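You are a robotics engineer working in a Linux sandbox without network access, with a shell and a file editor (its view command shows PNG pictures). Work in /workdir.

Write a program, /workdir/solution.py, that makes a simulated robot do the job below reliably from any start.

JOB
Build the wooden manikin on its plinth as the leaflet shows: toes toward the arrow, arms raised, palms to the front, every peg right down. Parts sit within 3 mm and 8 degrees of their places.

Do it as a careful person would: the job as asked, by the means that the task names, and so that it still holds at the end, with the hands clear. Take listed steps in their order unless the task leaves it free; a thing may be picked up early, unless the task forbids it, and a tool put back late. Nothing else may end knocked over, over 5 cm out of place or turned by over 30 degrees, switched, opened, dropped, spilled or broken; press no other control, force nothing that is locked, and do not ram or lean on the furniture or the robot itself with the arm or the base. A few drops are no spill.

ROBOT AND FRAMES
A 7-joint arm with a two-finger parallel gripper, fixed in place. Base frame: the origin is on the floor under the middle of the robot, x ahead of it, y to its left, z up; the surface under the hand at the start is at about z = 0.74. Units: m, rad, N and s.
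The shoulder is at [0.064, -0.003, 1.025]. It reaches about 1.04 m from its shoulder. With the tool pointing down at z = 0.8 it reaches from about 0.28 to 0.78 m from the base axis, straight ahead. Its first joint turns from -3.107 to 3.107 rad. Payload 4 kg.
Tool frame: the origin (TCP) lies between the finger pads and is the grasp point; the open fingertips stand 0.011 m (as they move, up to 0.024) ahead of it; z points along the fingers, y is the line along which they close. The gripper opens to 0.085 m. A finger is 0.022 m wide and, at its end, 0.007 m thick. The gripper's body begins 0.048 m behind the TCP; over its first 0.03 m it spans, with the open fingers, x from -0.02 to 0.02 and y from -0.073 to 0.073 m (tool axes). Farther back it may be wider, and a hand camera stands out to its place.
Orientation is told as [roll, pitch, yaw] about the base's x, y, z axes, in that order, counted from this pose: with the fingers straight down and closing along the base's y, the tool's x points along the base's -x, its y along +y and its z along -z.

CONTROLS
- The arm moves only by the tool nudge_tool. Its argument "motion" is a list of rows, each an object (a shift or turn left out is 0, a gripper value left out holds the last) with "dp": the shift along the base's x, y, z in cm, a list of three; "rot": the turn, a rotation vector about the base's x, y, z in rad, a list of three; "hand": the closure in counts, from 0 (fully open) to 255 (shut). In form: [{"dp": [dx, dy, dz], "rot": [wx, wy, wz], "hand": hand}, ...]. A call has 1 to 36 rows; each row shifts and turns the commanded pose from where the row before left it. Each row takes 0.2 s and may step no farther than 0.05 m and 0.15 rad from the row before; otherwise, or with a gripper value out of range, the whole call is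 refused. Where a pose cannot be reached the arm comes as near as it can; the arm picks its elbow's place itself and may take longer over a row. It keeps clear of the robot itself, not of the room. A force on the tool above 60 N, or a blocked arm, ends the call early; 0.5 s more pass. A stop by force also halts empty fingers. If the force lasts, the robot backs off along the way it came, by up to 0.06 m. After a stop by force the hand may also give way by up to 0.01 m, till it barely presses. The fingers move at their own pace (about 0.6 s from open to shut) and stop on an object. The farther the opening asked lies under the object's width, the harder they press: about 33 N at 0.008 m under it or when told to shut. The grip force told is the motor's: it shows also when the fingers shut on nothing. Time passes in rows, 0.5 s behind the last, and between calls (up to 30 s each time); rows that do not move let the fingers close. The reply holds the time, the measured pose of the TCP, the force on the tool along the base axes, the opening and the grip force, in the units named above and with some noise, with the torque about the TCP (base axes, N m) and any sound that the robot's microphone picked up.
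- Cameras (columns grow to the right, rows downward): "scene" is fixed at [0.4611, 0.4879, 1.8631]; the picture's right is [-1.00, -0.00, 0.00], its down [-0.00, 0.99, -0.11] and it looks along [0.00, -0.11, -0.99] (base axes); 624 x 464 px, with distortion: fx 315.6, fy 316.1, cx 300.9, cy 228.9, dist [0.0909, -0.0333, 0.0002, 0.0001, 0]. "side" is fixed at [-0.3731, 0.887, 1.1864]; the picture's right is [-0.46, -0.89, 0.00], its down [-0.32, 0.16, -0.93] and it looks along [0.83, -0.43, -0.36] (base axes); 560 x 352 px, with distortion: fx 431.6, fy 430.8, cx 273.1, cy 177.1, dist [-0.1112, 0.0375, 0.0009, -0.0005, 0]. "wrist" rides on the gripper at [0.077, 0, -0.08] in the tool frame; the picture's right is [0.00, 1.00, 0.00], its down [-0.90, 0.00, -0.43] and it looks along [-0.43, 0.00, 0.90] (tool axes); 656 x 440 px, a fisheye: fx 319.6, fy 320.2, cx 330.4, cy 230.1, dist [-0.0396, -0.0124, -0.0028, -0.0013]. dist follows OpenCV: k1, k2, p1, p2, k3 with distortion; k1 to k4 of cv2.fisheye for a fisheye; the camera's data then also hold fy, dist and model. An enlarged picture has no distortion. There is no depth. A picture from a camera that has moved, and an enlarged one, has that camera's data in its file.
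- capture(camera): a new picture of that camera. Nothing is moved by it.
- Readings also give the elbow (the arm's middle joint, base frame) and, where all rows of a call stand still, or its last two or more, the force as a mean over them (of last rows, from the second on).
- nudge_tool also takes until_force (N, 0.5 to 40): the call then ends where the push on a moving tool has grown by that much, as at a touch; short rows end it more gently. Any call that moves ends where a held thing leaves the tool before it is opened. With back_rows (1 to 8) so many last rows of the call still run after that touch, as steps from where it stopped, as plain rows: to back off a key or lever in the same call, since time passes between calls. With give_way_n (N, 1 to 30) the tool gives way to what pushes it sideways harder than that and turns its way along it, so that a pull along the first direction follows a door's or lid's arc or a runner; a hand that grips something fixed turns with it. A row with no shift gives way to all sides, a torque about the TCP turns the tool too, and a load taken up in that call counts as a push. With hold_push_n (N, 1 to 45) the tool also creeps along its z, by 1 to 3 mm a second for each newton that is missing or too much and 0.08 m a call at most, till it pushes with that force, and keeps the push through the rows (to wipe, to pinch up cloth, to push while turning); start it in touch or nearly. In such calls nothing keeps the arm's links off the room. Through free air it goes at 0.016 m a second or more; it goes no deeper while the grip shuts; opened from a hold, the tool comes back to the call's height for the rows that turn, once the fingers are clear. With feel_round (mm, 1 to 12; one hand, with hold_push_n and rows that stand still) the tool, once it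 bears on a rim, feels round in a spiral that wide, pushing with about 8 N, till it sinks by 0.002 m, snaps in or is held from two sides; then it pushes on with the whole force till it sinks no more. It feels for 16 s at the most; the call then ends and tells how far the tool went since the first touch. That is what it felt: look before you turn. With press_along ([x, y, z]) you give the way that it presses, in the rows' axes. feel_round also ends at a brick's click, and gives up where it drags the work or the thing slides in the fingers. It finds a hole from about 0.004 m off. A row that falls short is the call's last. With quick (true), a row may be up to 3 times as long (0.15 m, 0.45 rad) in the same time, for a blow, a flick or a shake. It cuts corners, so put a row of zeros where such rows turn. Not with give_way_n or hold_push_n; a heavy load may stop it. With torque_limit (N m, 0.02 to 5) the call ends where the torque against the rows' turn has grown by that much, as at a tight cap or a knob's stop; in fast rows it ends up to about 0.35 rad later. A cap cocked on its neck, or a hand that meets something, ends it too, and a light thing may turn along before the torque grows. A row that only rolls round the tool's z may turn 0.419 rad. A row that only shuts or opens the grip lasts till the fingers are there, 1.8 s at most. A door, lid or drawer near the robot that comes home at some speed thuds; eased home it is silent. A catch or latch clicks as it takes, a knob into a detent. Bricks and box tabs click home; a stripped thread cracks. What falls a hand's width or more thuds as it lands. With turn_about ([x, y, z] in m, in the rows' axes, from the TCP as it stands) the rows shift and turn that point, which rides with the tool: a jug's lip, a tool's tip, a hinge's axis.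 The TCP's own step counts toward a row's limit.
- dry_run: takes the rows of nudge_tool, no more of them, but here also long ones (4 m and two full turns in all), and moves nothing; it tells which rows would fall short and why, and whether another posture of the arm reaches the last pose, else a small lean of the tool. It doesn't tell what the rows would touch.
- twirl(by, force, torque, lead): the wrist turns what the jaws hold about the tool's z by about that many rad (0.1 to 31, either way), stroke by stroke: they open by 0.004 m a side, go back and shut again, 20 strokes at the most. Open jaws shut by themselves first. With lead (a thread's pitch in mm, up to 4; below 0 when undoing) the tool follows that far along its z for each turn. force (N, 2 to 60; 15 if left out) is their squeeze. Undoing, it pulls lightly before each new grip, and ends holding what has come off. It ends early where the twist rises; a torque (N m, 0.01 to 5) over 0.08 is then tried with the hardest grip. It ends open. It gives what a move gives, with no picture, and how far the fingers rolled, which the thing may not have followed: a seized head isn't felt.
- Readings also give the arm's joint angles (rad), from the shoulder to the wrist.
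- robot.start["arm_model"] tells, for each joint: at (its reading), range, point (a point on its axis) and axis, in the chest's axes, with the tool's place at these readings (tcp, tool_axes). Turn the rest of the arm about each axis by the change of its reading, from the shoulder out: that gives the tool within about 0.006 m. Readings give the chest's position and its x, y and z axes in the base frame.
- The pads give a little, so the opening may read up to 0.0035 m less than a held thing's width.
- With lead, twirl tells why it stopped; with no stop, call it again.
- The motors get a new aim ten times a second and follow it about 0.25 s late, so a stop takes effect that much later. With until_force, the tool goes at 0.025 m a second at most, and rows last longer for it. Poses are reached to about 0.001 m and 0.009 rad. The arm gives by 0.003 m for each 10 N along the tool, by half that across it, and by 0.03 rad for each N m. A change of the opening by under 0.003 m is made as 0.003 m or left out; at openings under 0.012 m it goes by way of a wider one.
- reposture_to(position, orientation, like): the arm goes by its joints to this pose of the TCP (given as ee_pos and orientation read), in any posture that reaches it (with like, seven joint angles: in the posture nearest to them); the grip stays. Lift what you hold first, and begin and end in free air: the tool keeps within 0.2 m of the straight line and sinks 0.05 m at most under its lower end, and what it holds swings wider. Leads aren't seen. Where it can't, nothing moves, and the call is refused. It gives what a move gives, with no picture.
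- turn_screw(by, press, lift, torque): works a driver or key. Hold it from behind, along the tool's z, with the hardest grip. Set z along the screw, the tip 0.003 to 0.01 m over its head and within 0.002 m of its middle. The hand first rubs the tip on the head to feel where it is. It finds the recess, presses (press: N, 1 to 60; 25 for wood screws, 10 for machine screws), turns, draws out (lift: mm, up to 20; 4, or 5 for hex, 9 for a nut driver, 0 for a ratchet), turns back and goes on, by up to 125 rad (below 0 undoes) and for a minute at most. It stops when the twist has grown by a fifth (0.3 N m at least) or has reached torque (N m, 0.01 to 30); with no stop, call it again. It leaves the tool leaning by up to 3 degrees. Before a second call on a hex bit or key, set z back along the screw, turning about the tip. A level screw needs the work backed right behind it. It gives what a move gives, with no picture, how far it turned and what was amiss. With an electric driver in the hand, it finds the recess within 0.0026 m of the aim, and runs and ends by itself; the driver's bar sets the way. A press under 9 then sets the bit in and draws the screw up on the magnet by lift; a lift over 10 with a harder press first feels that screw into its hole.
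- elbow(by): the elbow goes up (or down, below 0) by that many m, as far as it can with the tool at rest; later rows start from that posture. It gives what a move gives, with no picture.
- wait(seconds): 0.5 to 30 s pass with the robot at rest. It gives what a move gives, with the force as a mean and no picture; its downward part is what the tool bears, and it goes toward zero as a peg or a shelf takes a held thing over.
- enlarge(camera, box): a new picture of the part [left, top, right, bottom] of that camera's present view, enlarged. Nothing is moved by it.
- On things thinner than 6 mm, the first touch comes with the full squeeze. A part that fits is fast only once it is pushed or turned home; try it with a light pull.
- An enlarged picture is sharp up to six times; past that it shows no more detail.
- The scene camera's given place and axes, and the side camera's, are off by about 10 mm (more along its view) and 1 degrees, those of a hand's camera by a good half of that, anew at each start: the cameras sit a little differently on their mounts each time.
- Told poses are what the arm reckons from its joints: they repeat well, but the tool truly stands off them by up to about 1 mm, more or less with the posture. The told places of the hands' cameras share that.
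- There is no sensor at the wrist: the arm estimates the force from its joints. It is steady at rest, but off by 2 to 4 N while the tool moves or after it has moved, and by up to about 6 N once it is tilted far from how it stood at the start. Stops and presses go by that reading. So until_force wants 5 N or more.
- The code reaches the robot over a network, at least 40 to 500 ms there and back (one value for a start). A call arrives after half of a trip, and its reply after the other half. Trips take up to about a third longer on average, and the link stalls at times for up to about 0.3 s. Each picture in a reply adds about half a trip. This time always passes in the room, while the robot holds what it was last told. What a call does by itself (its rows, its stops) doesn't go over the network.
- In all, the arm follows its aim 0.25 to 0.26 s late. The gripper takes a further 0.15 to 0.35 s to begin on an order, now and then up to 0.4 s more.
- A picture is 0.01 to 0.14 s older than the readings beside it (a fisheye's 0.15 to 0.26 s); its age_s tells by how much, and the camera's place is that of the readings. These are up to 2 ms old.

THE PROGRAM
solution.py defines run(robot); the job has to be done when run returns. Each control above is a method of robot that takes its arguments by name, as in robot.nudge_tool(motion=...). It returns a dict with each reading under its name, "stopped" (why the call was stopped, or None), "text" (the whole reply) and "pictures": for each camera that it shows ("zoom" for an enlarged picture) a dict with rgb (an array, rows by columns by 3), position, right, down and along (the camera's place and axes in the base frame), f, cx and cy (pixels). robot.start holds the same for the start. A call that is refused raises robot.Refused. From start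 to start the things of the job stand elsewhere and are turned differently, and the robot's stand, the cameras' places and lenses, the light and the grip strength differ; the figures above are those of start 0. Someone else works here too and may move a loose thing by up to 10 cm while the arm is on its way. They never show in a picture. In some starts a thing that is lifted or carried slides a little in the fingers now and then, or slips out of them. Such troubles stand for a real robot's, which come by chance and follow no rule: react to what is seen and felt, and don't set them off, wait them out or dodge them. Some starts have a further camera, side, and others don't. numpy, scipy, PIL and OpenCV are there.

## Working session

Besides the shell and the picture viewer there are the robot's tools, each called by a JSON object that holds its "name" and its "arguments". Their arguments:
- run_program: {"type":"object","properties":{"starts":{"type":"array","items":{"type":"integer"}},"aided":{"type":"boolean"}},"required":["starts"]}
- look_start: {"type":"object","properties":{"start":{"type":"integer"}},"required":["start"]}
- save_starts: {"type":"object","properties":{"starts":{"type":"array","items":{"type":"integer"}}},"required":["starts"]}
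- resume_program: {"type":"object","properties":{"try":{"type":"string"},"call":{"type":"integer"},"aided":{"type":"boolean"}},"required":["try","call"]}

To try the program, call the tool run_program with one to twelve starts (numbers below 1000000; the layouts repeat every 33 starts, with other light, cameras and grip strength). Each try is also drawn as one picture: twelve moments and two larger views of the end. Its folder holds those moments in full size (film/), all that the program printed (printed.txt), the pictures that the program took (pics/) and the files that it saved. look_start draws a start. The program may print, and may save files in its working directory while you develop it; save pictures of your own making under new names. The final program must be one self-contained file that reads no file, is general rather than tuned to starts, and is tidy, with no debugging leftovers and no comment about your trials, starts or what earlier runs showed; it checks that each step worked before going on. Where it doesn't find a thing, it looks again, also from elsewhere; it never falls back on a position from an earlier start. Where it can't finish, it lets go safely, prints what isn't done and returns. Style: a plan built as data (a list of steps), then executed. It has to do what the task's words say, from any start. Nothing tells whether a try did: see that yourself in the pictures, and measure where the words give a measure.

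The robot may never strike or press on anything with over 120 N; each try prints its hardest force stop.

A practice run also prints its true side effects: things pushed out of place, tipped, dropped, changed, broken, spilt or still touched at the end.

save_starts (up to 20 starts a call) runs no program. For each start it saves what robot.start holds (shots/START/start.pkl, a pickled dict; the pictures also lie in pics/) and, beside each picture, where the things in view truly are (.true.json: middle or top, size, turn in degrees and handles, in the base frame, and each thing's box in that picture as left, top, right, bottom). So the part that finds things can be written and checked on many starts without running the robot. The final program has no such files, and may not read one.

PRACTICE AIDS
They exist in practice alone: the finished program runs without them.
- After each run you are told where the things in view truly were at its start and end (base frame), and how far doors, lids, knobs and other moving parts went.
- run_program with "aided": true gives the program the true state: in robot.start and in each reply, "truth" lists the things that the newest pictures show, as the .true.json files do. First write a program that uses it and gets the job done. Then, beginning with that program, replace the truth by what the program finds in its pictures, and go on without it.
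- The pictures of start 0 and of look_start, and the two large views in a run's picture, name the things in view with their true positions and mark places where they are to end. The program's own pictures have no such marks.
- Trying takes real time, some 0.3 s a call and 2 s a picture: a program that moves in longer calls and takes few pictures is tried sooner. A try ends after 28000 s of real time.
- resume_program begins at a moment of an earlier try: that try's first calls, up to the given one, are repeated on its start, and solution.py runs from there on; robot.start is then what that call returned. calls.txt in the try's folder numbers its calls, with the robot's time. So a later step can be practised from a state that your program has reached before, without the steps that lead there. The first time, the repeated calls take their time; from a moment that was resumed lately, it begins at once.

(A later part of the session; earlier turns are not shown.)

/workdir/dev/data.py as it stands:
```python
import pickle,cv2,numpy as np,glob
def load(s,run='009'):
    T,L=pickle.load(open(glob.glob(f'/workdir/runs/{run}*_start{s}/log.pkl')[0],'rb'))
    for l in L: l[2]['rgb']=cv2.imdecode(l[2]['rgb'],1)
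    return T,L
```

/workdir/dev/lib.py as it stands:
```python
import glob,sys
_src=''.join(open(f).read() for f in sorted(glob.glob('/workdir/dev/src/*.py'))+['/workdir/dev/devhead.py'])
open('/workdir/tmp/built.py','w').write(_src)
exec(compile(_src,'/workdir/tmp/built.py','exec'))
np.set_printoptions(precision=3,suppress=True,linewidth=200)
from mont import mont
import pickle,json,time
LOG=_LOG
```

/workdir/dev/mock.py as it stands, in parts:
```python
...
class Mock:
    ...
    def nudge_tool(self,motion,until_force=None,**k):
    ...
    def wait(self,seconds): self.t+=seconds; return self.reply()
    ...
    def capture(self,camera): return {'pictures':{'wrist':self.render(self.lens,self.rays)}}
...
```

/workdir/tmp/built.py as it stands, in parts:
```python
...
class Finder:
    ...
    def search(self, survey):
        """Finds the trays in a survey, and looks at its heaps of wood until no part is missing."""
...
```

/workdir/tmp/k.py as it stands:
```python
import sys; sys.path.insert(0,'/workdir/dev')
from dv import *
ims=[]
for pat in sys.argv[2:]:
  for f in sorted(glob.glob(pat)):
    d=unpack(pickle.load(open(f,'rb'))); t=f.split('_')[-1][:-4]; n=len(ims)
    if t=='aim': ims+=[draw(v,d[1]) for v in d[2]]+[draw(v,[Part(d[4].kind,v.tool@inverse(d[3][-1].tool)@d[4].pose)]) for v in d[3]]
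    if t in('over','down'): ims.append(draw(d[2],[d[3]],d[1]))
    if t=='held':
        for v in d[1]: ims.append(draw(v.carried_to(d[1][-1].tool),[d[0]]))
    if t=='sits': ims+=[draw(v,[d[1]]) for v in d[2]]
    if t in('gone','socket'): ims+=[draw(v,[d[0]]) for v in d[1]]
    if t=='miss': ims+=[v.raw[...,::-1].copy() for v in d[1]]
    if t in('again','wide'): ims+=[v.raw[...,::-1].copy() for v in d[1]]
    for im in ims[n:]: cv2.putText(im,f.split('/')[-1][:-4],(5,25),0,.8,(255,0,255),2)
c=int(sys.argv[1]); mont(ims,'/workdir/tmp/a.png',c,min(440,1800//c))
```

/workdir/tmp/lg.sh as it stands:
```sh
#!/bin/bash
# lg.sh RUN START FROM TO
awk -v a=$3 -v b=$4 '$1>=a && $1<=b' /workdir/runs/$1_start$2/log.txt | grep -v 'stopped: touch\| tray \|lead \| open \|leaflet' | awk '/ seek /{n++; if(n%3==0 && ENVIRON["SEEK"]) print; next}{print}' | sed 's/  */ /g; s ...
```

{"name": "resume_program", "arguments": {"try": "018_start21", "call": 522, "aided": true}}

```text
start 21: the program ran to its end; ended at 1275 s after 12 calls; force stops 0; side effects: mk foot0 is still touched; picture: runs/020_start21/film.png
truly, at the start (base frame, m): weighted plinth middle [0.524, 0.38, 0.75], turned -64.0 degrees; manikin hips middle [0.24, 0.374, 0.77], turned 133.0 degrees; manikin chest middle [0.693, -0.018, 0.775], turned 32.0 degrees; manikin head middle [0.877, 0.223, 0.771], turned 13.0 degrees; manikin foot middle [0.478, 0.559, 0.749], turned -61.0 degrees; manikin shin middle [0.279, 0.585, 0.784], turned -30.0 degrees; manikin thigh middle [0.232, 0.736, 0.756], turned -110.0 degrees; manikin upper arm middle [0.645, 0.272, 0.766], turned 136.0 degrees; manikin forearm middle [0.451, 0.195, 0.769], turned 102.0 degrees; manikin hand middle [0.355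, 0.192, 0.764], turned 156.0 degrees; manikin foot middle [0.291, 0.282, 0.754], turned -98.0 degrees; manikin shin middle [0.33, 0.555, 0.784], turned -30.0 degrees; manikin thigh middle [0.476, 0.227, 0.752], turned 112.0 degrees; manikin upper arm middle [0.746, 0.174, 0.766], turned -44.0 degrees; manikin forearm middle [0.685, 0.078, 0.769], turned 99.0 degrees; manikin hand middle [0.606, 0.016, 0.764], turned -155.0 degrees
truly, at the end (base frame, m): weighted plinth middle [0.524, 0.38, 0.75], turned -64.0 degrees; manikin hips middle [0.24, 0.374, 0.77], turned 133.0 degrees; manikin chest middle [0.731, -0.115, 0.756], turned -16.0 degrees; manikin head middle [0.877, 0.223, 0.771], turned 13.0 degrees; manikin foot middle [0.51, 0.392, 0.767], turned -64.0 degrees; manikin shin middle [0.279, 0.585, 0.784], turned -30.0 degrees; manikin thigh middle [0.232, 0.736, 0.756], turned -110.0 degrees; manikin upper arm middle [0.645, 0.272, 0.766], turned 136.0 degrees; manikin forearm middle [0.451, 0.195, 0.769], turned 102.0 degrees; manikin hand middle [0.355, 0.192, 0.764], turned 156.0 degrees; manikin foot middle [0.165, 0.495, 0.749], turned -92.0 degrees; manikin shin middle [0.33, 0.555, 0.784], turned -30.0 degrees; manikin thigh middle [0.476, 0.227, 0.752], turned 112.0 degrees; manikin upper arm middle [0.746, 0.174, 0.766], turned -44.0 degrees; manikin forearm middle [0.685, 0.078, 0.769], turned 99.0 degrees; manikin hand middle [0.606, 0.016, 0.764], turned -155.0 degrees
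start t 1263.0 d [0. 0. 0.] height 13.9 F [-0.1 -0.1  0. ] ori [  0.2 -28.3 116. ] 
      weighted plinth [0.524, 0.38, 0.75] -64.0 0 [0.74, 0.76]
      manikin foot [0.51, 0.392, 0.781] -64.0 1 [0.762, 0.799]
down {'until_force': 6} t 1266.7 d [-0.2 -0.1 -4.5] height 9.4 F [ 0.1 -0.2 -0.1] ori [  0.2 -28.3 116. ] stopped in row 9: the force on the tool changed by as much a
  rest t 1268.2 d [-0.2 -0.1 -4. ] height 9.9 F [ 0.  -0.3  0.2] ori [  0.2 -28.3 116. ] 
      weighted plinth [0.524, 0.38, 0.75] -64.0 0 [0.74, 0.76]
      manikin foot [0.51, 0.392, 0.777] -64.0 1 [0.758, 0.795]
feel t 1270.8 d [  0.3  -0.6 -13.7] height 0.2 F [-0.9 -0.1 -0.7] ori [  0.4 -29.1 116.2] stopped in row 10: it sank and bears again, or is held from 
.03, 1.269, -0.583, 1.007, -1.199]
elbow: [0.38, 0.1351, 1.2619]
joints allow a turn about the tool's z of: [2.094, -5.236]
the tool went since the first touch: [0.0003, -0.0005, -0.0094]
chest position: [-0.0, 0.0, 1.025]
chest axes: [[1.0, 0.0, 0.0], [0.0, 1.0, 0.0], [0.0, 0.0, 1.0]]
stopped in row 10: it sank and bears again, or is held from two sides; the commanded pose is now the measured one
      weighted plinth [0.524, 0.38, 0.75] -64.0 0 [0.74, 0.76]
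      manikin foot [0.51, 0.392, 0.767] -64.0 0 [0.749, 0.786]
down {'until_force': 10} t 1273.2 d [  0.4  -0.6 -13.8] height 0.1 F [-2.2 -1.   3.7] ori [  0.3 -29.3 116.3] 
  rest t 1274.8 d [  0.4  -0.6 -13.8] height 0.1 F [-2.2 -1.   3.7] ori [  0.3 -29.3 116.3] 
      weighted plinth [0.524, 0.38, 0.75] -64.0 0 [0.74, 0.76]
      manikin foot [0.51, 0.392, 0.767] -64.0 0 [0.749, 0.786]
```

View /workdir/tmp/a.png

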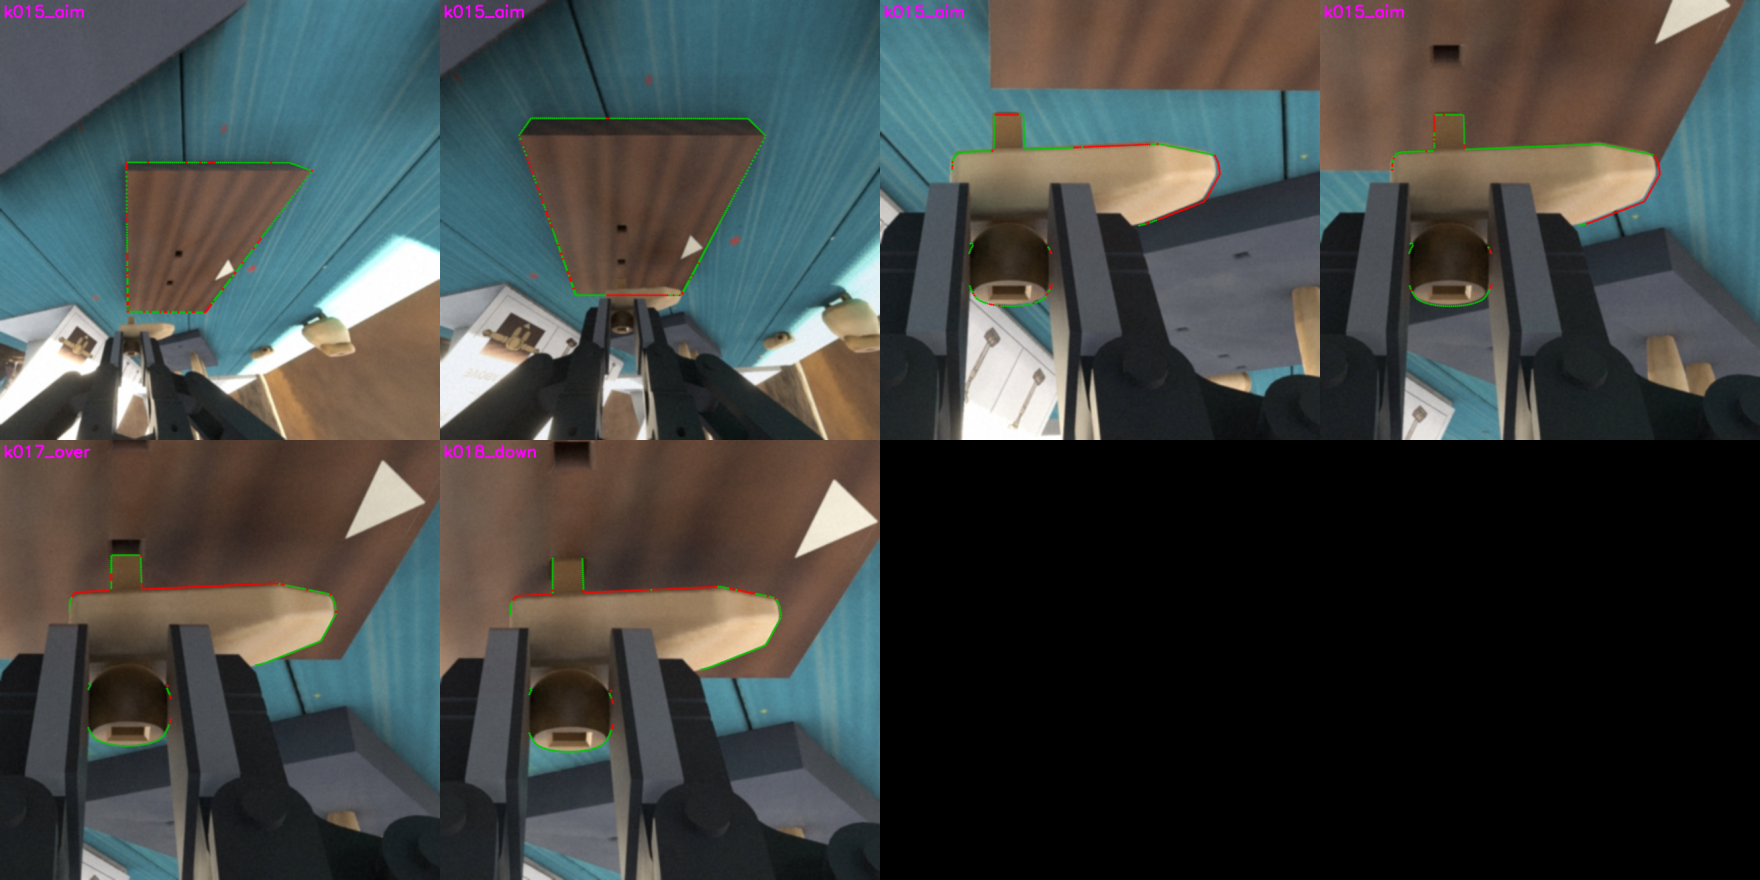

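```bash
cd /workdir; cat > exp/c.py <<'EOF'
import numpy as np
H0 = 13.5
WATCH = ('chest', 'upper arm')
TESTS = [((1, 0), 'push'), ((0, 1), 'push'), ((-1, -1), 'push'), ((2, 0), 'push'), ((0, -2), 'push'), ((1, 0), 'feel'), ((-2, 0), 'feel'), ((2, 2), 'feel'), ((0, 3), 'feel')]
def run(robot):
    p0 = np.array(robot.start['ee_pos']); f0 = np.array(robot.start['wrist_force']); o0 = np.degrees(robot.start['orientation'])
    np.set_printoptions(precision=1, suppress=True)
    R = [robot.start]
    def d(): return (np.array(R[0]['ee_pos']) - p0) * 1e3
    def show(tag, r):
        dt = r['t'] - R[0]['t']; R[0] = r
        print('  ', tag, '%.1fs' % dt, d()[:2], 'h %.1f' % (H0 + d()[2]), 'F', np.array(r['wrist_force']) - f0, np.degrees(r['orientation']) - o0, (r.get('stopped') or '')[15:60])
    def truth():
        r = robot.capture(camera='wrist')
        print('      ', *[(t['name'][8:], [int(round(v * 1e3)) for v in t['centre']], t['tilt']) for t in r['truth'] if any(w in t['name'] for w in WATCH) and t['centre'][2] > 0.9])
    def go(to, step=1, **o):
        s = np.round(np.array(to) - d()); n = int(np.ceil(np.linalg.norm(s) / step))
        if n: R[0] = robot.nudge_tool(motion=[{'dp': list(s / n / 10)}] * n, **o)
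        return R[0]
    truth()
    for (x, y), how in TESTS:
        print((x, y), how)
        go((x, y, 0)); R[0] = robot.wait(seconds=0.5)
        show('push', go((x, y, -H0 - 2.5), until_force=12 if how == 'push' else 6))
        if H0 + d()[2] > 1.5:
            show('feel', robot.nudge_tool(motion=[{}] * 10, hold_push_n=10, feel_round=2.5, press_along=[0, 0, -1]))
        truth()
        if H0 + d()[2] < 6: go((0, 0, d()[2]))
        go((d()[0], d()[1], 0), 2); truth()
EOF
cp exp/c.py solution.py
```

```text
(no output)
```

{"name": "resume_program", "arguments": {"try": "018_start31", "call": 821, "aided": true}}

```text
start 31: the program ran to its end; ended at 1897 s after 64 calls; force stops 0; side effects: mk arm0 is still touched; mk head does not stay where it was left; picture: runs/021_start31/film.png
truly, at the start (base frame, m): weighted plinth middle [0.532, 0.462, 0.75], turned -45.0 degrees; manikin hips middle [0.152, 0.625, 0.77], turned -160.0 degrees; manikin chest middle [0.9, 0.225, 0.775], turned -50.0 degrees; manikin head middle [0.643, 0.243, 0.771], turned -38.0 degrees; manikin foot middle [0.217, 0.603, 0.749], turned 89.0 degrees; manikin shin middle [0.303, 0.62, 0.784], turned -44.0 degrees; manikin thigh middle [0.441, 0.443, 0.752], turned -135.0 degrees; manikin upper arm middle [0.628, 0.32, 0.766], turned 135.0 degrees; manikin forearm middle [0.718, 0.119, 0.769], turned -141.0 degrees; manikin hand middle [0.526, 0.164, 0.764], turned 123.0 degrees; manikin foot middle [0.637, 0.545, 0.754], turned 139.0 degrees; manikin shin middle [0.346, 0.578, 0.784], turned -44.0 degrees; manikin thigh middle [0.53, 0.639, 0.752], turned -94.0 degrees; manikin upper arm middle [0.727, 0.219, 0.766], turned -45.0 degrees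; manikin forearm middle [0.515, 0.338, 0.769], turned 71.0 degrees; manikin hand middle [0.413, 0.354, 0.764], turned -132.0 degrees
truly, at the end (base frame, m): weighted plinth middle [0.532, 0.462, 0.75], turned -45.0 degrees; manikin hips middle [0.537, 0.467, 0.934], turned -45.0 degrees; manikin chest middle [0.536, 0.457, 1.002], turned -48.0 degrees; manikin head middle [0.538, 0.466, 1.055], turned -138.0 degrees; manikin foot middle [0.539, 0.445, 0.767], turned -45.0 degrees; manikin shin middle [0.549, 0.455, 0.812], turned -135.0 degrees; manikin thigh middle [0.549, 0.455, 0.877], turned -135.0 degrees; manikin upper arm middle [0.495, 0.508, 1.033], turned 133.0 degrees; manikin forearm middle [0.718, 0.119, 0.769], turned -141.0 degrees; manikin hand middle [0.526, 0.164, 0.764], turned 123.0 degrees; manikin foot middle [0.515, 0.469, 0.767], turned -45.0 degrees; manikin shin middle [0.525, 0.479, 0.812], turned -45.0 degrees; manikin thigh middle [0.525, 0.479, 0.877], turned -135.0 degrees; manikin upper arm middle [0.728, 0.22, 0.766], turned -46.0 degrees; manikin forearm middle [0.515, 0.338, 0.769], turned 71.0 degrees; manikin hand middle [0.413, 0.354, 0.764], turned -132.0 degrees
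       ('chest', [537, 467, 987], 0) ('upper arm', [495, 509, 1034], 1)
(1, 0) push
   push 0.0s [1.6 0.5] h -1.3 F [-0.2  1.3  3.4] [ 0.2 -0.1  0. ] 
       ('chest', [540, 465, 988], 2) ('upper arm', [497, 509, 1019], 4)
       ('chest', [537, 465, 998], 2) ('upper arm', [495, 508, 1033], 3)
(0, 1) push
   push 0.0s [0.4 0.9] h -0.5 F [-1.5  1.6  1.5] [ 0.2 -0.1  0.1] 
       ('chest', [539, 466, 987], 2) ('upper arm', [496, 510, 1020], 2)
       ('chest', [538, 466, 998], 2) ('upper arm', [495, 509, 1032], 3)
(-1, -1) push
   push 0.0s [-2.8 -0.6] h -1.2 F [0.1 1.9 0.6] [ 0.1 -0.2  0. ] 
       ('chest', [536, 458, 998], 14) ('upper arm', [493, 508, 1019], 12)
       ('chest', [539, 459, 1009], 11) ('upper arm', [497, 508, 1032], 12)
(2, 0) push
   push 0.0s [ 3.3 -0.1] h -0.7 F [-0.4  0.9 -0.4] [ 0.1  0.  -0.1] 
       ('chest', [541, 458, 995], 11) ('upper arm', [499, 508, 1019], 12)
       ('chest', [538, 459, 1008], 11) ('upper arm', [496, 508, 1033], 12)
(0, -2) push
   push 0.0s [ 1.4 -3.5] h -2.0 F [-0.2 -1.3 -0.5] [ 0.1  0.  -0.1] 
       ('chest', [539, 455, 993], 11) ('upper arm', [497, 505, 1018], 12)
       ('chest', [538, 458, 1009], 11) ('upper arm', [496, 508, 1034], 11)
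(1, 0) feel
   push 0.0s [2.2 0.1] h -0.2 F [-1.8  2.1  2. ] [ 0.1 -0.2 -0.1] 
       ('chest', [541, 458, 998], 15) ('upper arm', [498, 508, 1020], 12)
       ('chest', [538, 458, 1009], 11) ('upper arm', [496, 508, 1034], 12)
(-2, 0) feel
   push 0.0s [-2.1  0.9] h -1.2 F [ 1.7 -0.4  2.1] [ 0.  -0.2  0. ] 
       ('chest', [537, 458, 998], 16) ('upper arm', [493, 509, 1019], 12)
       ('chest', [538, 457, 1008], 11) ('upper arm', [496, 507, 1033], 13)
(2, 2) feel
   push 0.0s [2.5 2.8] h -1.2 F [ 0.5 -0.1  0.8] [ 0.1 -0.2  0. ] 
       ('chest', [541, 459, 997], 18) ('upper arm', [498, 511, 1019], 13)
       ('chest', [536, 457, 1004], 9) ('upper arm', [495, 508, 1034], 13)
(0, 3) feel
   push 0.0s [0.  3.4] h -2.3 F [0.3 0.6 1.3] [ 0.1 -0.1  0. ] 
       ('chest', [539, 457, 997], 22) ('upper arm', [496, 511, 1018], 13)
       ('chest', [536, 457, 1002], 9) ('upper arm', [495, 508, 1033], 13)
```

```bash
cd /workdir; sed -i "s/^TESTS = .*/TESTS = [((3, 2), 'feel')]/; s/        if H0 + d()\[2\] < 6: go.*/        print(R[0]['text'][-330:]); break/; s/, feel_round=2.5/, feel_round=3/" exp/c.py; cp exp/c.py solution.py; grep -n "forearm\| hand " runs/018_start18/log.txt | tail -22 | cut -c1-120
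```

```text
39: 343    spot [ 434.18 -334.66] forearm [ 432.55 -335.58  769.39] 0.81
42: 359    spot [ 437.84 -300.7 ] forearm [ 437.48 -301.03  769.41] 0.81
45: 377    spot [503.19 -44.35] hand [501.98 -44.9  763.95] 0.79
48: 401    spot [388.6  -51.98] hand [388.71 -52.95 764.04] 0.87
318:1581 == right forearm cost 0.06 final w 15.0 tilts 15 15 tcp [ 2.79  1.61 36.64]
339:1668    SITS right forearm [-0.1  -0.09  0.13] [-1.42 -0.22 -0.72] 0.76
340:1668 == left forearm cost 0.06 final w 15.0 tilts 15 15 tcp [ 0.84  3.12 36.64]
361:1754    SITS left forearm [ 0.02  0.7  -0.09] [ 1.87 -0.09 -0.52] 0.67
362:1754 == right hand cost 0.79 final w 11.4 tilts 15 15 tcp [-3.24  0.   31.07]
369:1787    socket forearm [ 0.14  0.18 -0.09] [ 0.09 -0.05 -0.  ] 0.82
382:1829    socket forearm [-0.37 -0.13 -0.15] [-0.27  0.18 -0.01] 0.79
383:1829    SITS right hand [ 0.01  0.23 -0.03] [-1.23  0.17  0.42] 0.85
384:1829 == left hand cost 0.73 final w 21.0 tilts 0 0 tcp [ 0.    0.   29.28]
391:1876    socket forearm [ 0.26 -0.06  0.06] [-0.65 -0.01 -0.09] 0.81
404:1919    socket forearm [ 0.02 -0.34 -0.22] [0.16 0.2  0.11] 0.72
405:1919    SITS left hand [ 0.05 -0.01  0.22] [0.62 0.19 1.79] 0.68
407:1960    socket forearm [-0.27  0.52 -0.08] [0.12 0.13 0.01] 0.78
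408:1960    SITS left hand [-0.18 -0.1   0.32] [1.08 0.59 1.5 ] 0.75
409:1972    socket forearm [-0.34  0.43 -0.14] [-0.02 -0.12 -0.04] 0.70
410:1972    SITS right hand [-0.04  0.36 -0.19] [-0.33  0.49 -0.09] 0.65
```

{"name": "resume_program", "arguments": {"try": "018_start31", "call": 821, "aided": true}}

```text
start 31: the program ran to its end; ended at 1820 s after 6 calls; force stops 0; side effects: mk arm0 is still touched; picture: runs/022_start31/film.png
truly, at the start (base frame, m): weighted plinth middle [0.532, 0.462, 0.75], turned -45.0 degrees; manikin hips middle [0.152, 0.625, 0.77], turned -160.0 degrees; manikin chest middle [0.9, 0.225, 0.775], turned -50.0 degrees; manikin head middle [0.643, 0.243, 0.771], turned -38.0 degrees; manikin foot middle [0.217, 0.603, 0.749], turned 89.0 degrees; manikin shin middle [0.303, 0.62, 0.784], turned -44.0 degrees; manikin thigh middle [0.441, 0.443, 0.752], turned -135.0 degrees; manikin upper arm middle [0.628, 0.32, 0.766], turned 135.0 degrees; manikin forearm middle [0.718, 0.119, 0.769], turned -141.0 degrees; manikin hand middle [0.526, 0.164, 0.764], turned 123.0 degrees; manikin foot middle [0.637, 0.545, 0.754], turned 139.0 degrees; manikin shin middle [0.346, 0.578, 0.784], turned -44.0 degrees; manikin thigh middle [0.53, 0.639, 0.752], turned -94.0 degrees; manikin upper arm middle [0.727, 0.219, 0.766], turned -45.0 degrees; manikin forearm middle [0.515, 0.338, 0.769], turned 71.0 degrees; manikin hand middle [0.413, 0.354, 0.764], turned -132.0 degrees
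truly, at the end (base frame, m): weighted plinth middle [0.532, 0.462, 0.75], turned -45.0 degrees; manikin hips middle [0.544, 0.456, 0.935], turned -45.0 degrees; manikin chest middle [0.542, 0.456, 0.989], turned -45.0 degrees; manikin head middle [0.539, 0.459, 1.043], turned -136.0 degrees; manikin foot middle [0.539, 0.444, 0.768], turned -45.0 degrees; manikin shin middle [0.552, 0.452, 0.813], turned -135.0 degrees; manikin thigh middle [0.555, 0.446, 0.877], turned -135.0 degrees; manikin upper arm middle [0.501, 0.51, 1.009], turned 124.0 degrees; manikin forearm middle [0.718, 0.119, 0.769], turned -141.0 degrees; manikin hand middle [0.526, 0.164, 0.764], turned 123.0 degrees; manikin foot middle [0.515, 0.468, 0.768], turned -45.0 degrees; manikin shin middle [0.528, 0.475, 0.813], turned -45.0 degrees; manikin thigh middle [0.531, 0.47, 0.878], turned -135.0 degrees; manikin upper arm middle [0.728, 0.22, 0.766], turned -46.0 degrees; manikin forearm middle [0.515, 0.338, 0.769], turned 71.0 degrees; manikin hand middle [0.413, 0.354, 0.764], turned -132.0 degrees
       ('chest', [537, 467, 987], 0) ('upper arm', [495, 509, 1034], 1)
(3, 2) feel
   push 0.0s [3.4 2.5] h 10.8 F [-0.3  0.4  1.2] [ 0.5 -0.1  0.2] 9: the force on the tool changed by as much a
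   feel 5.2s [2.  4.6] h -9.7 F [-0.6  2.   2.9] [ 0.9 -3.3  0.8] 10: it sank and bears again, or is held from 
       ('chest', [542, 456, 989], 4) ('upper arm', [501, 510, 1009], 45)
 about the tool's z of: [5.061, -1.571]
the tool went since the first touch: [-0.0016, 0.0023, -0.0202]
chest position: [-0.0001, 0.0001, 1.0247]
chest axes: [[1.0, 0.0, 0.0001], [0.0, 1.0, 0.0], [-0.0001, 0.0, 1.0]]
stopped in row 10: it sank and bears again, or is held from two sides; the commanded pose is now the measured one
```

```bash
cd /workdir; cat > tmp/stuck.py <<'EOF'
import glob,re,collections,sys
tot=collections.Counter()
for f in sorted(glob.glob('runs/01[3-8]_*/log.txt')+glob.glob('runs/02[3-9]_*/log.txt')+glob.glob('runs/0[3-9]*/log.txt')):
    if len(sys.argv)>1 and f.split('/')[1][:3]<sys.argv[1]: continue
    cur=None; seq=[]
    def flush():
        if cur and seq:
            k=cur[0].replace('right ','').replace('left ',''); tot[k,'all']+=1
            if seq[0]>2: tot[k,'stuck']+=1; print(f.split('/')[1],cur,seq)
    for l in open(f):
        m=re.search(r'== (.*) cost .* w (\S+) tilts (\S+) (\S+)',l)
        if m: flush(); cur=(m[1],m[2],m[4]); seq=[]
        m=re.search(r'down to (\S+)',l)
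        if m: seq.append(float(m[1]))
    flush()
print({k[0]:(tot[k[0],'stuck'],v) for k,v in tot.items() if k[1]=='all'})
EOF
python3 tmp/stuck.py
```

```text
016_start0 ('right foot', '15.8', '0') [7.7, 2.9, 0.2]
016_start0 ('left foot', '15.8', '0') [9.6, 6.7, 2.1, 0.1]
016_start0 ('right shin', '18.0', '0') [9.6, 0.1, 0.1]
016_start0 ('left shin', '18.0', '15') [7.2, 2.8, 0.1]
016_start0 ('right thigh', '24.2', '75') [6.9, 2.8, 0.8]
016_start3 ('right foot', '15.8', '15') [7.1, 3.3, 0.0]
016_start3 ('left foot', '15.8', '30') [7.3, 3.1, 0.4]
016_start3 ('right shin', '18.0', '0') [8.2, 1.7, -1.2]
016_start3 ('left shin', '18.0', '0') [9.4, 8.9, 1.4, -0.6]
016_start3 ('right thigh', '24.2', '75') [7.3, 3.3, -0.0]
016_start4 ('right foot', '15.8', '15') [7.8, 6.9]
016_start4 ('left foot', '15.8', '30') [7.0, 3.9, -0.1]
016_start4 ('right shin', '18.0', '0') [7.7, 2.7, 1.6]
016_start4 ('left shin', '18.0', '0') [7.4, 3.4, 0.0]
016_start4 ('right thigh', '24.3', '60') [7.0, 2.6, -1.2]
016_start4 ('left thigh', '20.8', '75') [7.4, 3.4, 0.3]
016_start4 ('hips', '36.0', '15') [7.0, 2.4, 0.2]
016_start4 ('chest', '36.0', '0') [7.5, 2.5, 0.3]
016_start4 ('head', '33.0', '15') [6.6, 3.0, -0.7]
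016_start4 ('right upper arm', '16.2', '15') [8.2, 3.2, -0.8]
016_start4 ('left upper arm', '16.2', '0') [6.2, 3.1, -1.0]
016_start4 ('right forearm', '15.0', '15') [7.6, 2.8, -1.0]
016_start4 ('left forearm', '15.0', '0') [7.3, 3.4, -1.2]
016_start4 ('right hand', '11.4', '15') [6.6, 3.5, -1.9]
016_start4 ('left hand', '11.4', '0') [7.9, 3.1, -2.3]
016_start9 ('right foot', '15.8', '0') [7.5, 3.3, 0.8]
016_start9 ('left foot', '15.8', '30') [6.6, 2.4, 0.2]
016_start9 ('right shin', '18.0', '0') [6.6, 3.1, -0.1]
016_start9 ('left shin', '18.0', '0') [8.4, 2.3, -0.1]
016_start9 ('right thigh', '24.3', '60') [7.1, 2.9, -0.3]
016_start9 ('left thigh', '24.3', '60') [7.6, 2.9, 0.2]
016_start9 ('hips', '36.0', '0') [7.6, 2.8, -0.0]
016_start9 ('chest', '36.0', '15') [6.8, 2.9, -0.0]
016_start9 ('head', '33.2', '15') [5.9, 3.7, -0.2]
016_start9 ('right upper arm', '16.2', '0') [6.3, 3.3, -0.2]
016_start9 ('left upper arm', '16.2', '0') [6.1, 3.7, -0.8]
016_start9 ('right forearm', '15.0', '15') [6.9, 2.9, -0.8]
016_start9 ('left forearm', '15.0', '15') [7.9, 2.8, -0.7]
016_start9 ('right hand', '21.0', '15') [6.7, 2.6, -1.5]
016_start9 ('left hand', '11.4', '30') [6.7, 2.8, -1.5]
017_start1 ('left foot', '15.8', '15') [10.0, 1.5]
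017_start14 ('right foot', '15.8', '15') [8.5, 8.2, 9.0, -0.0]
017_start14 ('left shin', '18.0', '0') [9.2, 8.5, -0.7]
017_start17 ('right shin', '18.0', '0') [8.5, -0.6]
017_start3 ('left foot', '15.8', '15') [9.1, -0.0]
017_start3 ('left shin', '18.0', '0') [8.2, -1.5]
017_start3 ('left thigh', '20.8', '75') [9.7, 0.4]
018_start12 ('right shin', '18.0', '15') [8.8, -0.9]
018_start14 ('left foot', '15.8', '15') [8.8, -0.1]
018_start17 ('right shin', '18.0', '0') [9.2, 9.3, 10.8, 9.3, 9.4, -0.6]
018_start17 ('left shin', '18.0', '0') [8.7, 8.9, -0.5]
018_start17 ('head', '33.2', '0') [8.7, -0.6]
018_start18 ('left foot', '15.8', '15') [8.8, -0.1]
018_start21 ('right foot', '15.8', '30') [9.8]
018_start21 ('right foot', '15.8', '30') [8.9, 8.9, 10.0, 9.3, 9.6, 10.0, 11.5, 9.6]
018_start22 ('head', '33.2', '0') [9.7, 8.9, -0.2]
018_start24 ('right foot', '15.8', '0') [9.3, 10.0, 11.8, 0.7]
018_start24 ('right shin', '18.0', '0') [9.6, -0.4]
018_start24 ('head', '33.0', '0') [9.2, -0.5]
018_start24 ('left upper arm', '16.2', '0') [6.9, -1.0]
018_start30 ('right foot', '15.8', '15') [9.3, 0.7]
018_start31 ('right upper arm', '16.2', '21') [7.9]
{'foot': (17, 41), 'shin': (15, 36), 'thigh': (7, 34), 'hips': (2, 16), 'chest': (2, 16), 'head': (5, 16), 'upper arm': (6, 28), 'forearm': (4, 24), 'hand': (4, 22)}
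```

```bash
cd /workdir; cat > exp/d.py <<'EOF'
import numpy as np
H0 = 13.9
OFF = [(0, 0), (1, 0), (0, -1), (-1, 0), (0, 1), (1, -1)]
TESTS = [(o, 'push') for o in OFF] + [(o, 'feel') for o in OFF]
def run(robot):
    p0 = np.array(robot.start['ee_pos']); o0 = np.array(robot.start['orientation'])
    np.set_printoptions(precision=1, suppress=True)
    R = [robot.start]
    def d(): return (np.array(R[0]['ee_pos']) - p0) * 1e3
    def h(): return H0 + d()[2]
    def truth():
        r = robot.capture(camera='wrist')
        return [([int(round(v * 1e3)) for v in t['centre']], t['tilt']) for t in r['truth'] if 'foot' in t['name'] and t['centre'][2] > 0.76]
    def go(to, step=1, **o):
        s = np.round(np.array(to) - d()); n = int(np.ceil(np.linalg.norm(s) / step))
        if n: R[0] = robot.nudge_tool(motion=[{'dp': list(s / n / 10)}] * n, **o)
    def level():
        from scipy.spatial.transform import Rotation as Ro
        w = (Ro.from_euler('xyz', o0) * Ro.from_euler('xyz', R[0]['orientation']).inv()).as_rotvec()
        if np.abs(w).max() > 0.005: R[0] = robot.nudge_tool(motion=[{'rot': list(w)}])
    for (x, y), how in TESTS:
        level(); go((x, y, 0)); out = [str(d()[:2])]
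        go((x, y, -H0 - 2.5), until_force=6); out.append('%.1f' % h())
        if how == 'push':
            for f in (12, 18):
                if h() > 1.5: go((d()[0], d()[1], -H0 - 2.5), until_force=f); out.append('%.1f' % h())
        elif h() > 1.5:
            t = R[0]['t']; R[0] = robot.nudge_tool(motion=[{}] * 10, hold_push_n=10, feel_round=2, press_along=[0, 0, -1]); out.append('%.1f in %.1f s %s' % (h(), R[0]['t'] - t, (R[0].get('stopped') or '')[18:50]))
        a = truth(); go((d()[0], d()[1], 0), 2)
        print(how, *out, a, truth())
EOF
cp exp/d.py solution.py
```

```text
(no output)
```

{"name": "resume_program", "arguments": {"try": "018_start21", "call": 522, "aided": true}}

```text
start 21: the program ran to its end; ended at 1410 s after 73 calls; force stops 0; side effects: mk foot0 is still touched; picture: runs/023_start21/film.png
truly, at the start (base frame, m): weighted plinth middle [0.524, 0.38, 0.75], turned -64.0 degrees; manikin hips middle [0.24, 0.374, 0.77], turned 133.0 degrees; manikin chest middle [0.693, -0.018, 0.775], turned 32.0 degrees; manikin head middle [0.877, 0.223, 0.771], turned 13.0 degrees; manikin foot middle [0.478, 0.559, 0.749], turned -61.0 degrees; manikin shin middle [0.279, 0.585, 0.784], turned -30.0 degrees; manikin thigh middle [0.232, 0.736, 0.756], turned -110.0 degrees; manikin upper arm middle [0.645, 0.272, 0.766], turned 136.0 degrees; manikin forearm middle [0.451, 0.195, 0.769], turned 102.0 degrees; manikin hand middle [0.355, 0.192, 0.764], turned 156.0 degrees; manikin foot middle [0.291, 0.282, 0.754], turned -98.0 degrees; manikin shin middle [0.33, 0.555, 0.784], turned -30.0 degrees; manikin thigh middle [0.476, 0.227, 0.752], turned 112.0 degrees; manikin upper arm middle [0.746, 0.174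, 0.766], turned -44.0 degrees; manikin forearm middle [0.685, 0.078, 0.769], turned 99.0 degrees; manikin hand middle [0.606, 0.016, 0.764], turned -155.0 degrees
truly, at the end (base frame, m): weighted plinth middle [0.522, 0.377, 0.75], turned -63.0 degrees; manikin hips middle [0.24, 0.374, 0.77], turned 133.0 degrees; manikin chest middle [0.731, -0.115, 0.756], turned -16.0 degrees; manikin head middle [0.877, 0.223, 0.771], turned 13.0 degrees; manikin foot middle [0.505, 0.401, 0.793], turned -71.0 degrees; manikin shin middle [0.279, 0.585, 0.784], turned -30.0 degrees; manikin thigh middle [0.232, 0.736, 0.756], turned -110.0 degrees; manikin upper arm middle [0.645, 0.272, 0.766], turned 136.0 degrees; manikin forearm middle [0.451, 0.195, 0.769], turned 102.0 degrees; manikin hand middle [0.355, 0.192, 0.764], turned 156.0 degrees; manikin foot middle [0.165, 0.495, 0.749], turned -92.0 degrees; manikin shin middle [0.33, 0.555, 0.784], turned -30.0 degrees; manikin thigh middle [0.476, 0.227, 0.752], turned 112.0 degrees; manikin upper arm middle [0.746, 0.174, 0.766], turned -44.0 degrees; manikin forearm middle [0.685, 0.078, 0.769], turned 99.0 degrees; manikin hand middle [0.606, 0.016, 0.764], turned -155.0 degrees
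push [0. 0.] 9.4 0.5 [([510, 392, 767], 1)] [([510, 392, 778], 1)]
push [0.8 0.6] 10.5 10.0 0.7 [([510, 392, 768], 1)] [([511, 392, 779], 1)]
push [ 0.  -0.9] 0.7 [([510, 392, 768], 1)] [([509, 391, 781], 1)]
push [-0.8 -0.4] 9.8 0.5 [([509, 392, 768], 2)] [([509, 392, 778], 1)]
push [0.1 0.6] 10.4 9.7 9.3 [([509, 392, 777], 1)] [([510, 393, 782], 1)]
push [ 1.2 -1.1] 9.7 9.7 2.6 [([510, 391, 771], 4)] [([510, 390, 774], 4)]
feel [ 0.6 -1.2] 3.9 -0.4 in 17.1 s  [([509, 393, 768], 2)] [([508, 388, 776], 2)]
feel [ 2.4 -1.2] 10.9 7.4 in 17.1 s  [([511, 396, 777], 19)] [([509, 396, 780], 18)]
feel [-0.3 -0.7] 7.7 -9.9 in 8.6 s  it sank and bears again, or is  [([508, 397, 772], 65)] [([509, 398, 795], 65)]
feel [-0.7 -0.9] -1.1 [([504, 404, 779], 63)] [([504, 404, 794], 63)]
feel [-0.2  0.9] -2.2 [([504, 403, 778], 63)] [([504, 403, 793], 63)]
feel [ 1.  -0.9] -2.0 [([505, 401, 778], 63)] [([505, 401, 793], 63)]
```

```bash
cd /workdir; tmp/lg.sh 018 30 380 1300 | grep -v 'slid\|lined\|socket' | head -80; ls runs/018_start30 | grep 'miss\|again' | head -8 | tr '\n' ' '
```

```text
 396 spot [714.92 -411.59] hips [714.25 -411.82 769.72] 0.94
 396 heap (78, 0.2)
 420 spot [531.01 95.51] hand [529.68 96.81 763.77] 0.87
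 420 heap (141, 0.1)
 447 spot [854.44 175.81] hand [857.44 175.36 745.79] 0.87
 447 explored; missing [] surveys 1 [-1.86 -0.53 3.62 0.2 3.06 10.88 1.85 0.19 -0.66 1.15 0.91]
 447 == left foot cost 0.63 final w 15.8 tilts 1 15 tcp [-0. 3.22 33.23]
 474 at pick [0.26 -0.34 -0.22] [-0.03 0.34 -0.44] 0.93
 481 closed 15.6 for 15.8 [-0.1 1.6 -2.6] 25.7
 503 TROUBLE the foot slipped out of the fingers
 515 plinth [-0.14 0.12 -0.14] 0.83
 533 SITS left foot [0.36 -0.2 -0.81] [-0.03 0.2 -0.32] 0.09
 550 SITS left foot [0.27 -0.2 -1.23] [0.27 0.78 -0.24] 0.06
 570 SITS left foot [-0.16 0.17 9.08] [0.36 2.35 -0.37] 0.06
 587 plinth [0.07 0.01 -0.14] 0.91
 587 TROUBLE the left foot is not in its place
 599 plinth [0.09 0.12 -0.05] 0.91
 599 == right foot cost 12.31 rest 89 w 8.9 tilts 4 5 tcp [-20.49 -33.44 3.61]
 615 at pick [-0.01 -0.08 0.14] [0.21 -0.56 0.13] 0.92
 623 closed 10.1 for 8.9 [-0.2 1.5 -1.9] 25.9
 678 spot [450.4 299.99] foot [449.58 300.42 749.06] 0.84
 678 == right foot cost 8.69 rest 90 w 8.9 tilts 11 75 tcp [-18.11 -38.48 2.96]
 695 at pick [-0.24 -0.11 0.25] [0.11 0. 0.18] 0.88
 708 closed 10.5 for 8.9 [-0.2 1.7 -0.2] 25.8
 766 spot [450.33 300.05] foot [450.32 299.11 765.13] 0.89
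 766 == right foot cost 3.65 rest 56 w 19.6 tilts 15 19 tcp [0. -38.92 7.69]
 786 at pick [0.05 0.06 0.28] [0.26 0.01 0.12] 0.95
 792 closed 20.7 for 19.6 [-1.4 0.9 -0.5] 25.4
 838 spot [450.39 299.69] foot [450.55 299.22 764.92] 0.91
 838 == right foot cost 0.82 final w 15.8 tilts 37 15 tcp [-0. -3.22 33.23]
 852 at pick [0.08 -0.09 -0.17] [0.12 0.11 -0.04] 0.93
 859 closed 16.4 for 15.8 [-0.9 3. -1.4] 26.2
 907 down to 9.3 [-0.3 1.5 -0.2]
 908 miss [0.41 0.18 9.92]
 949 down to 0.7 [-2.7 2.5 2.8]
 950 miss [0.01 -0.04 0.82]
 977 SITS right foot [-0.31 0.47 0.36] [-0.32 0.61 0.26] 0.89
 998 spot [450.39 299.69]
1026 heap (64, 2.2)
1081 spot [386.63 474.13] foot [386. 469.28 752.25] 0.13
1081 heap (76, 2.2)
1132 spot [560.81 415.88]
1132 heap (84, 2.1)
1154 spot [621.73 412.94]
1154 heap (104, 2.1)
1180 spot [622.1 276.52] foot [649.28 264.02 753.58] 0.13
1180 heap (68, 2.2)
1228 spot [652.78 252.43] foot [658.22 252.27 750.97] 0.06
1228 heap (59, 2.2)
1274 spot [600.52 306.77] foot [631.08 277.53 758.5 ] 0.18
1274 heap (39, 2.3)
k018_miss.pkl k019_again.pkl k020_miss.pkl k021_miss.pkl k022_miss.pkl k023_miss.pkl k024_miss.pkl k025_miss.pkl 
```

```bash
cd /workdir; ls runs/018_start30 | head -30 | tr '\n' ' '; ls runs/018_start30 | grep again | tr '\n' ' '; cat dev/dv.py; python3 tmp/k.py 5 'runs/018_start30/k007_sits*' 'runs/018_start30/k017_sits*' 'runs/018_start30/k019_again*'
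```

```text
calls.txt film film.png k001_wide.pkl k002_plinth.pkl k003_sight.pkl k004_room.pkl k005_sits.pkl k006_sits.pkl k007_sits.pkl k008_held.pkl k009_aim.pkl k010_over.pkl k011_over.pkl k012_down.pkl k013_aim.pkl k014_over.pkl k015_over.pkl k016_down.pkl k017_sits.pkl k018_miss.pkl k019_again.pkl k020_miss.pkl k021_miss.pkl k022_miss.pkl k023_miss.pkl k024_miss.pkl k025_miss.pkl k026_miss.pkl k027_miss.pkl k019_again.pkl k030_again.pkl k041_again.pkl k052_again.pkl k065_again.pkl k076_again.pkl from lib import *
from data import load
KN={'foot':FOOT,'shin':SHIN,'thigh':THIGH,'hips':HIPS,'chest':CHEST,'head':HEAD,'upper arm':UPPER_ARM,'forearm':FOREARM,'hand':HAND}
def kind_of(t): return KN.get(t['name'].replace('manikin ',''),PLINTH)
def views_of(s):
    T,L=load(s)
    st=pickle.load(open(f'/workdir/shots/{s}/start.pkl','rb'))
    tool=pose(Rotation.from_euler('xyz',st['orientation']).as_matrix()@DOWN,st['ee_pos'])
    mount=inverse(tool)@told_pose(st['pictures']['wrist'])
    return T,[(tag,P,View(p,told_pose(p)@inverse(mount),.085,np.eye(4))) for tag,P,p in L]
def draw(view,parts,others=(),crop=None,reach=1*MM):
    im=view.rgb[...,::-1].astype(np.uint8).copy()
    for part in parts:
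        pts,_,_,m,c=edge_misses(view,part,reach,others)
        for q,mm,cc in zip(view.pixels(pts),m,c):
            cv2.circle(im,tuple(np.round(q*8).astype(int)),8,(0,200,0) if cc>.3 and abs(mm)<.4*MM else (0,0,255),-1,cv2.LINE_AA,3)
    if crop:
        u=view.pixels(parts[0].skin); c=(u.min(0)+u.max(0))/2; h=(u.max(0)-u.min(0)).max()/2+crop
        im=cv2.getRectSubPix(im,(int(2*h),int(2*h)),(float(c[0]),float(c[1])))
    return im
def truth_parts(t):
    k=kind_of(t); y=t['yaw']*DEG; tl=t['tilt']*DEG; Rs=[]
    for j in range(4 if t['tilt']>1 else 1):
        Rs.append(turn(Z*y)@turn(turn(Z*j*np.pi/2)@X*tl))
    if t['tilt']>60: Rs+=[turn(Z*(y+j*np.pi/2))@turn(X*tl) for j in range(1,4)]
    return [Part(k,pose(R,np.array(t['centre'])-R@k.middle)) for R in Rs]
```

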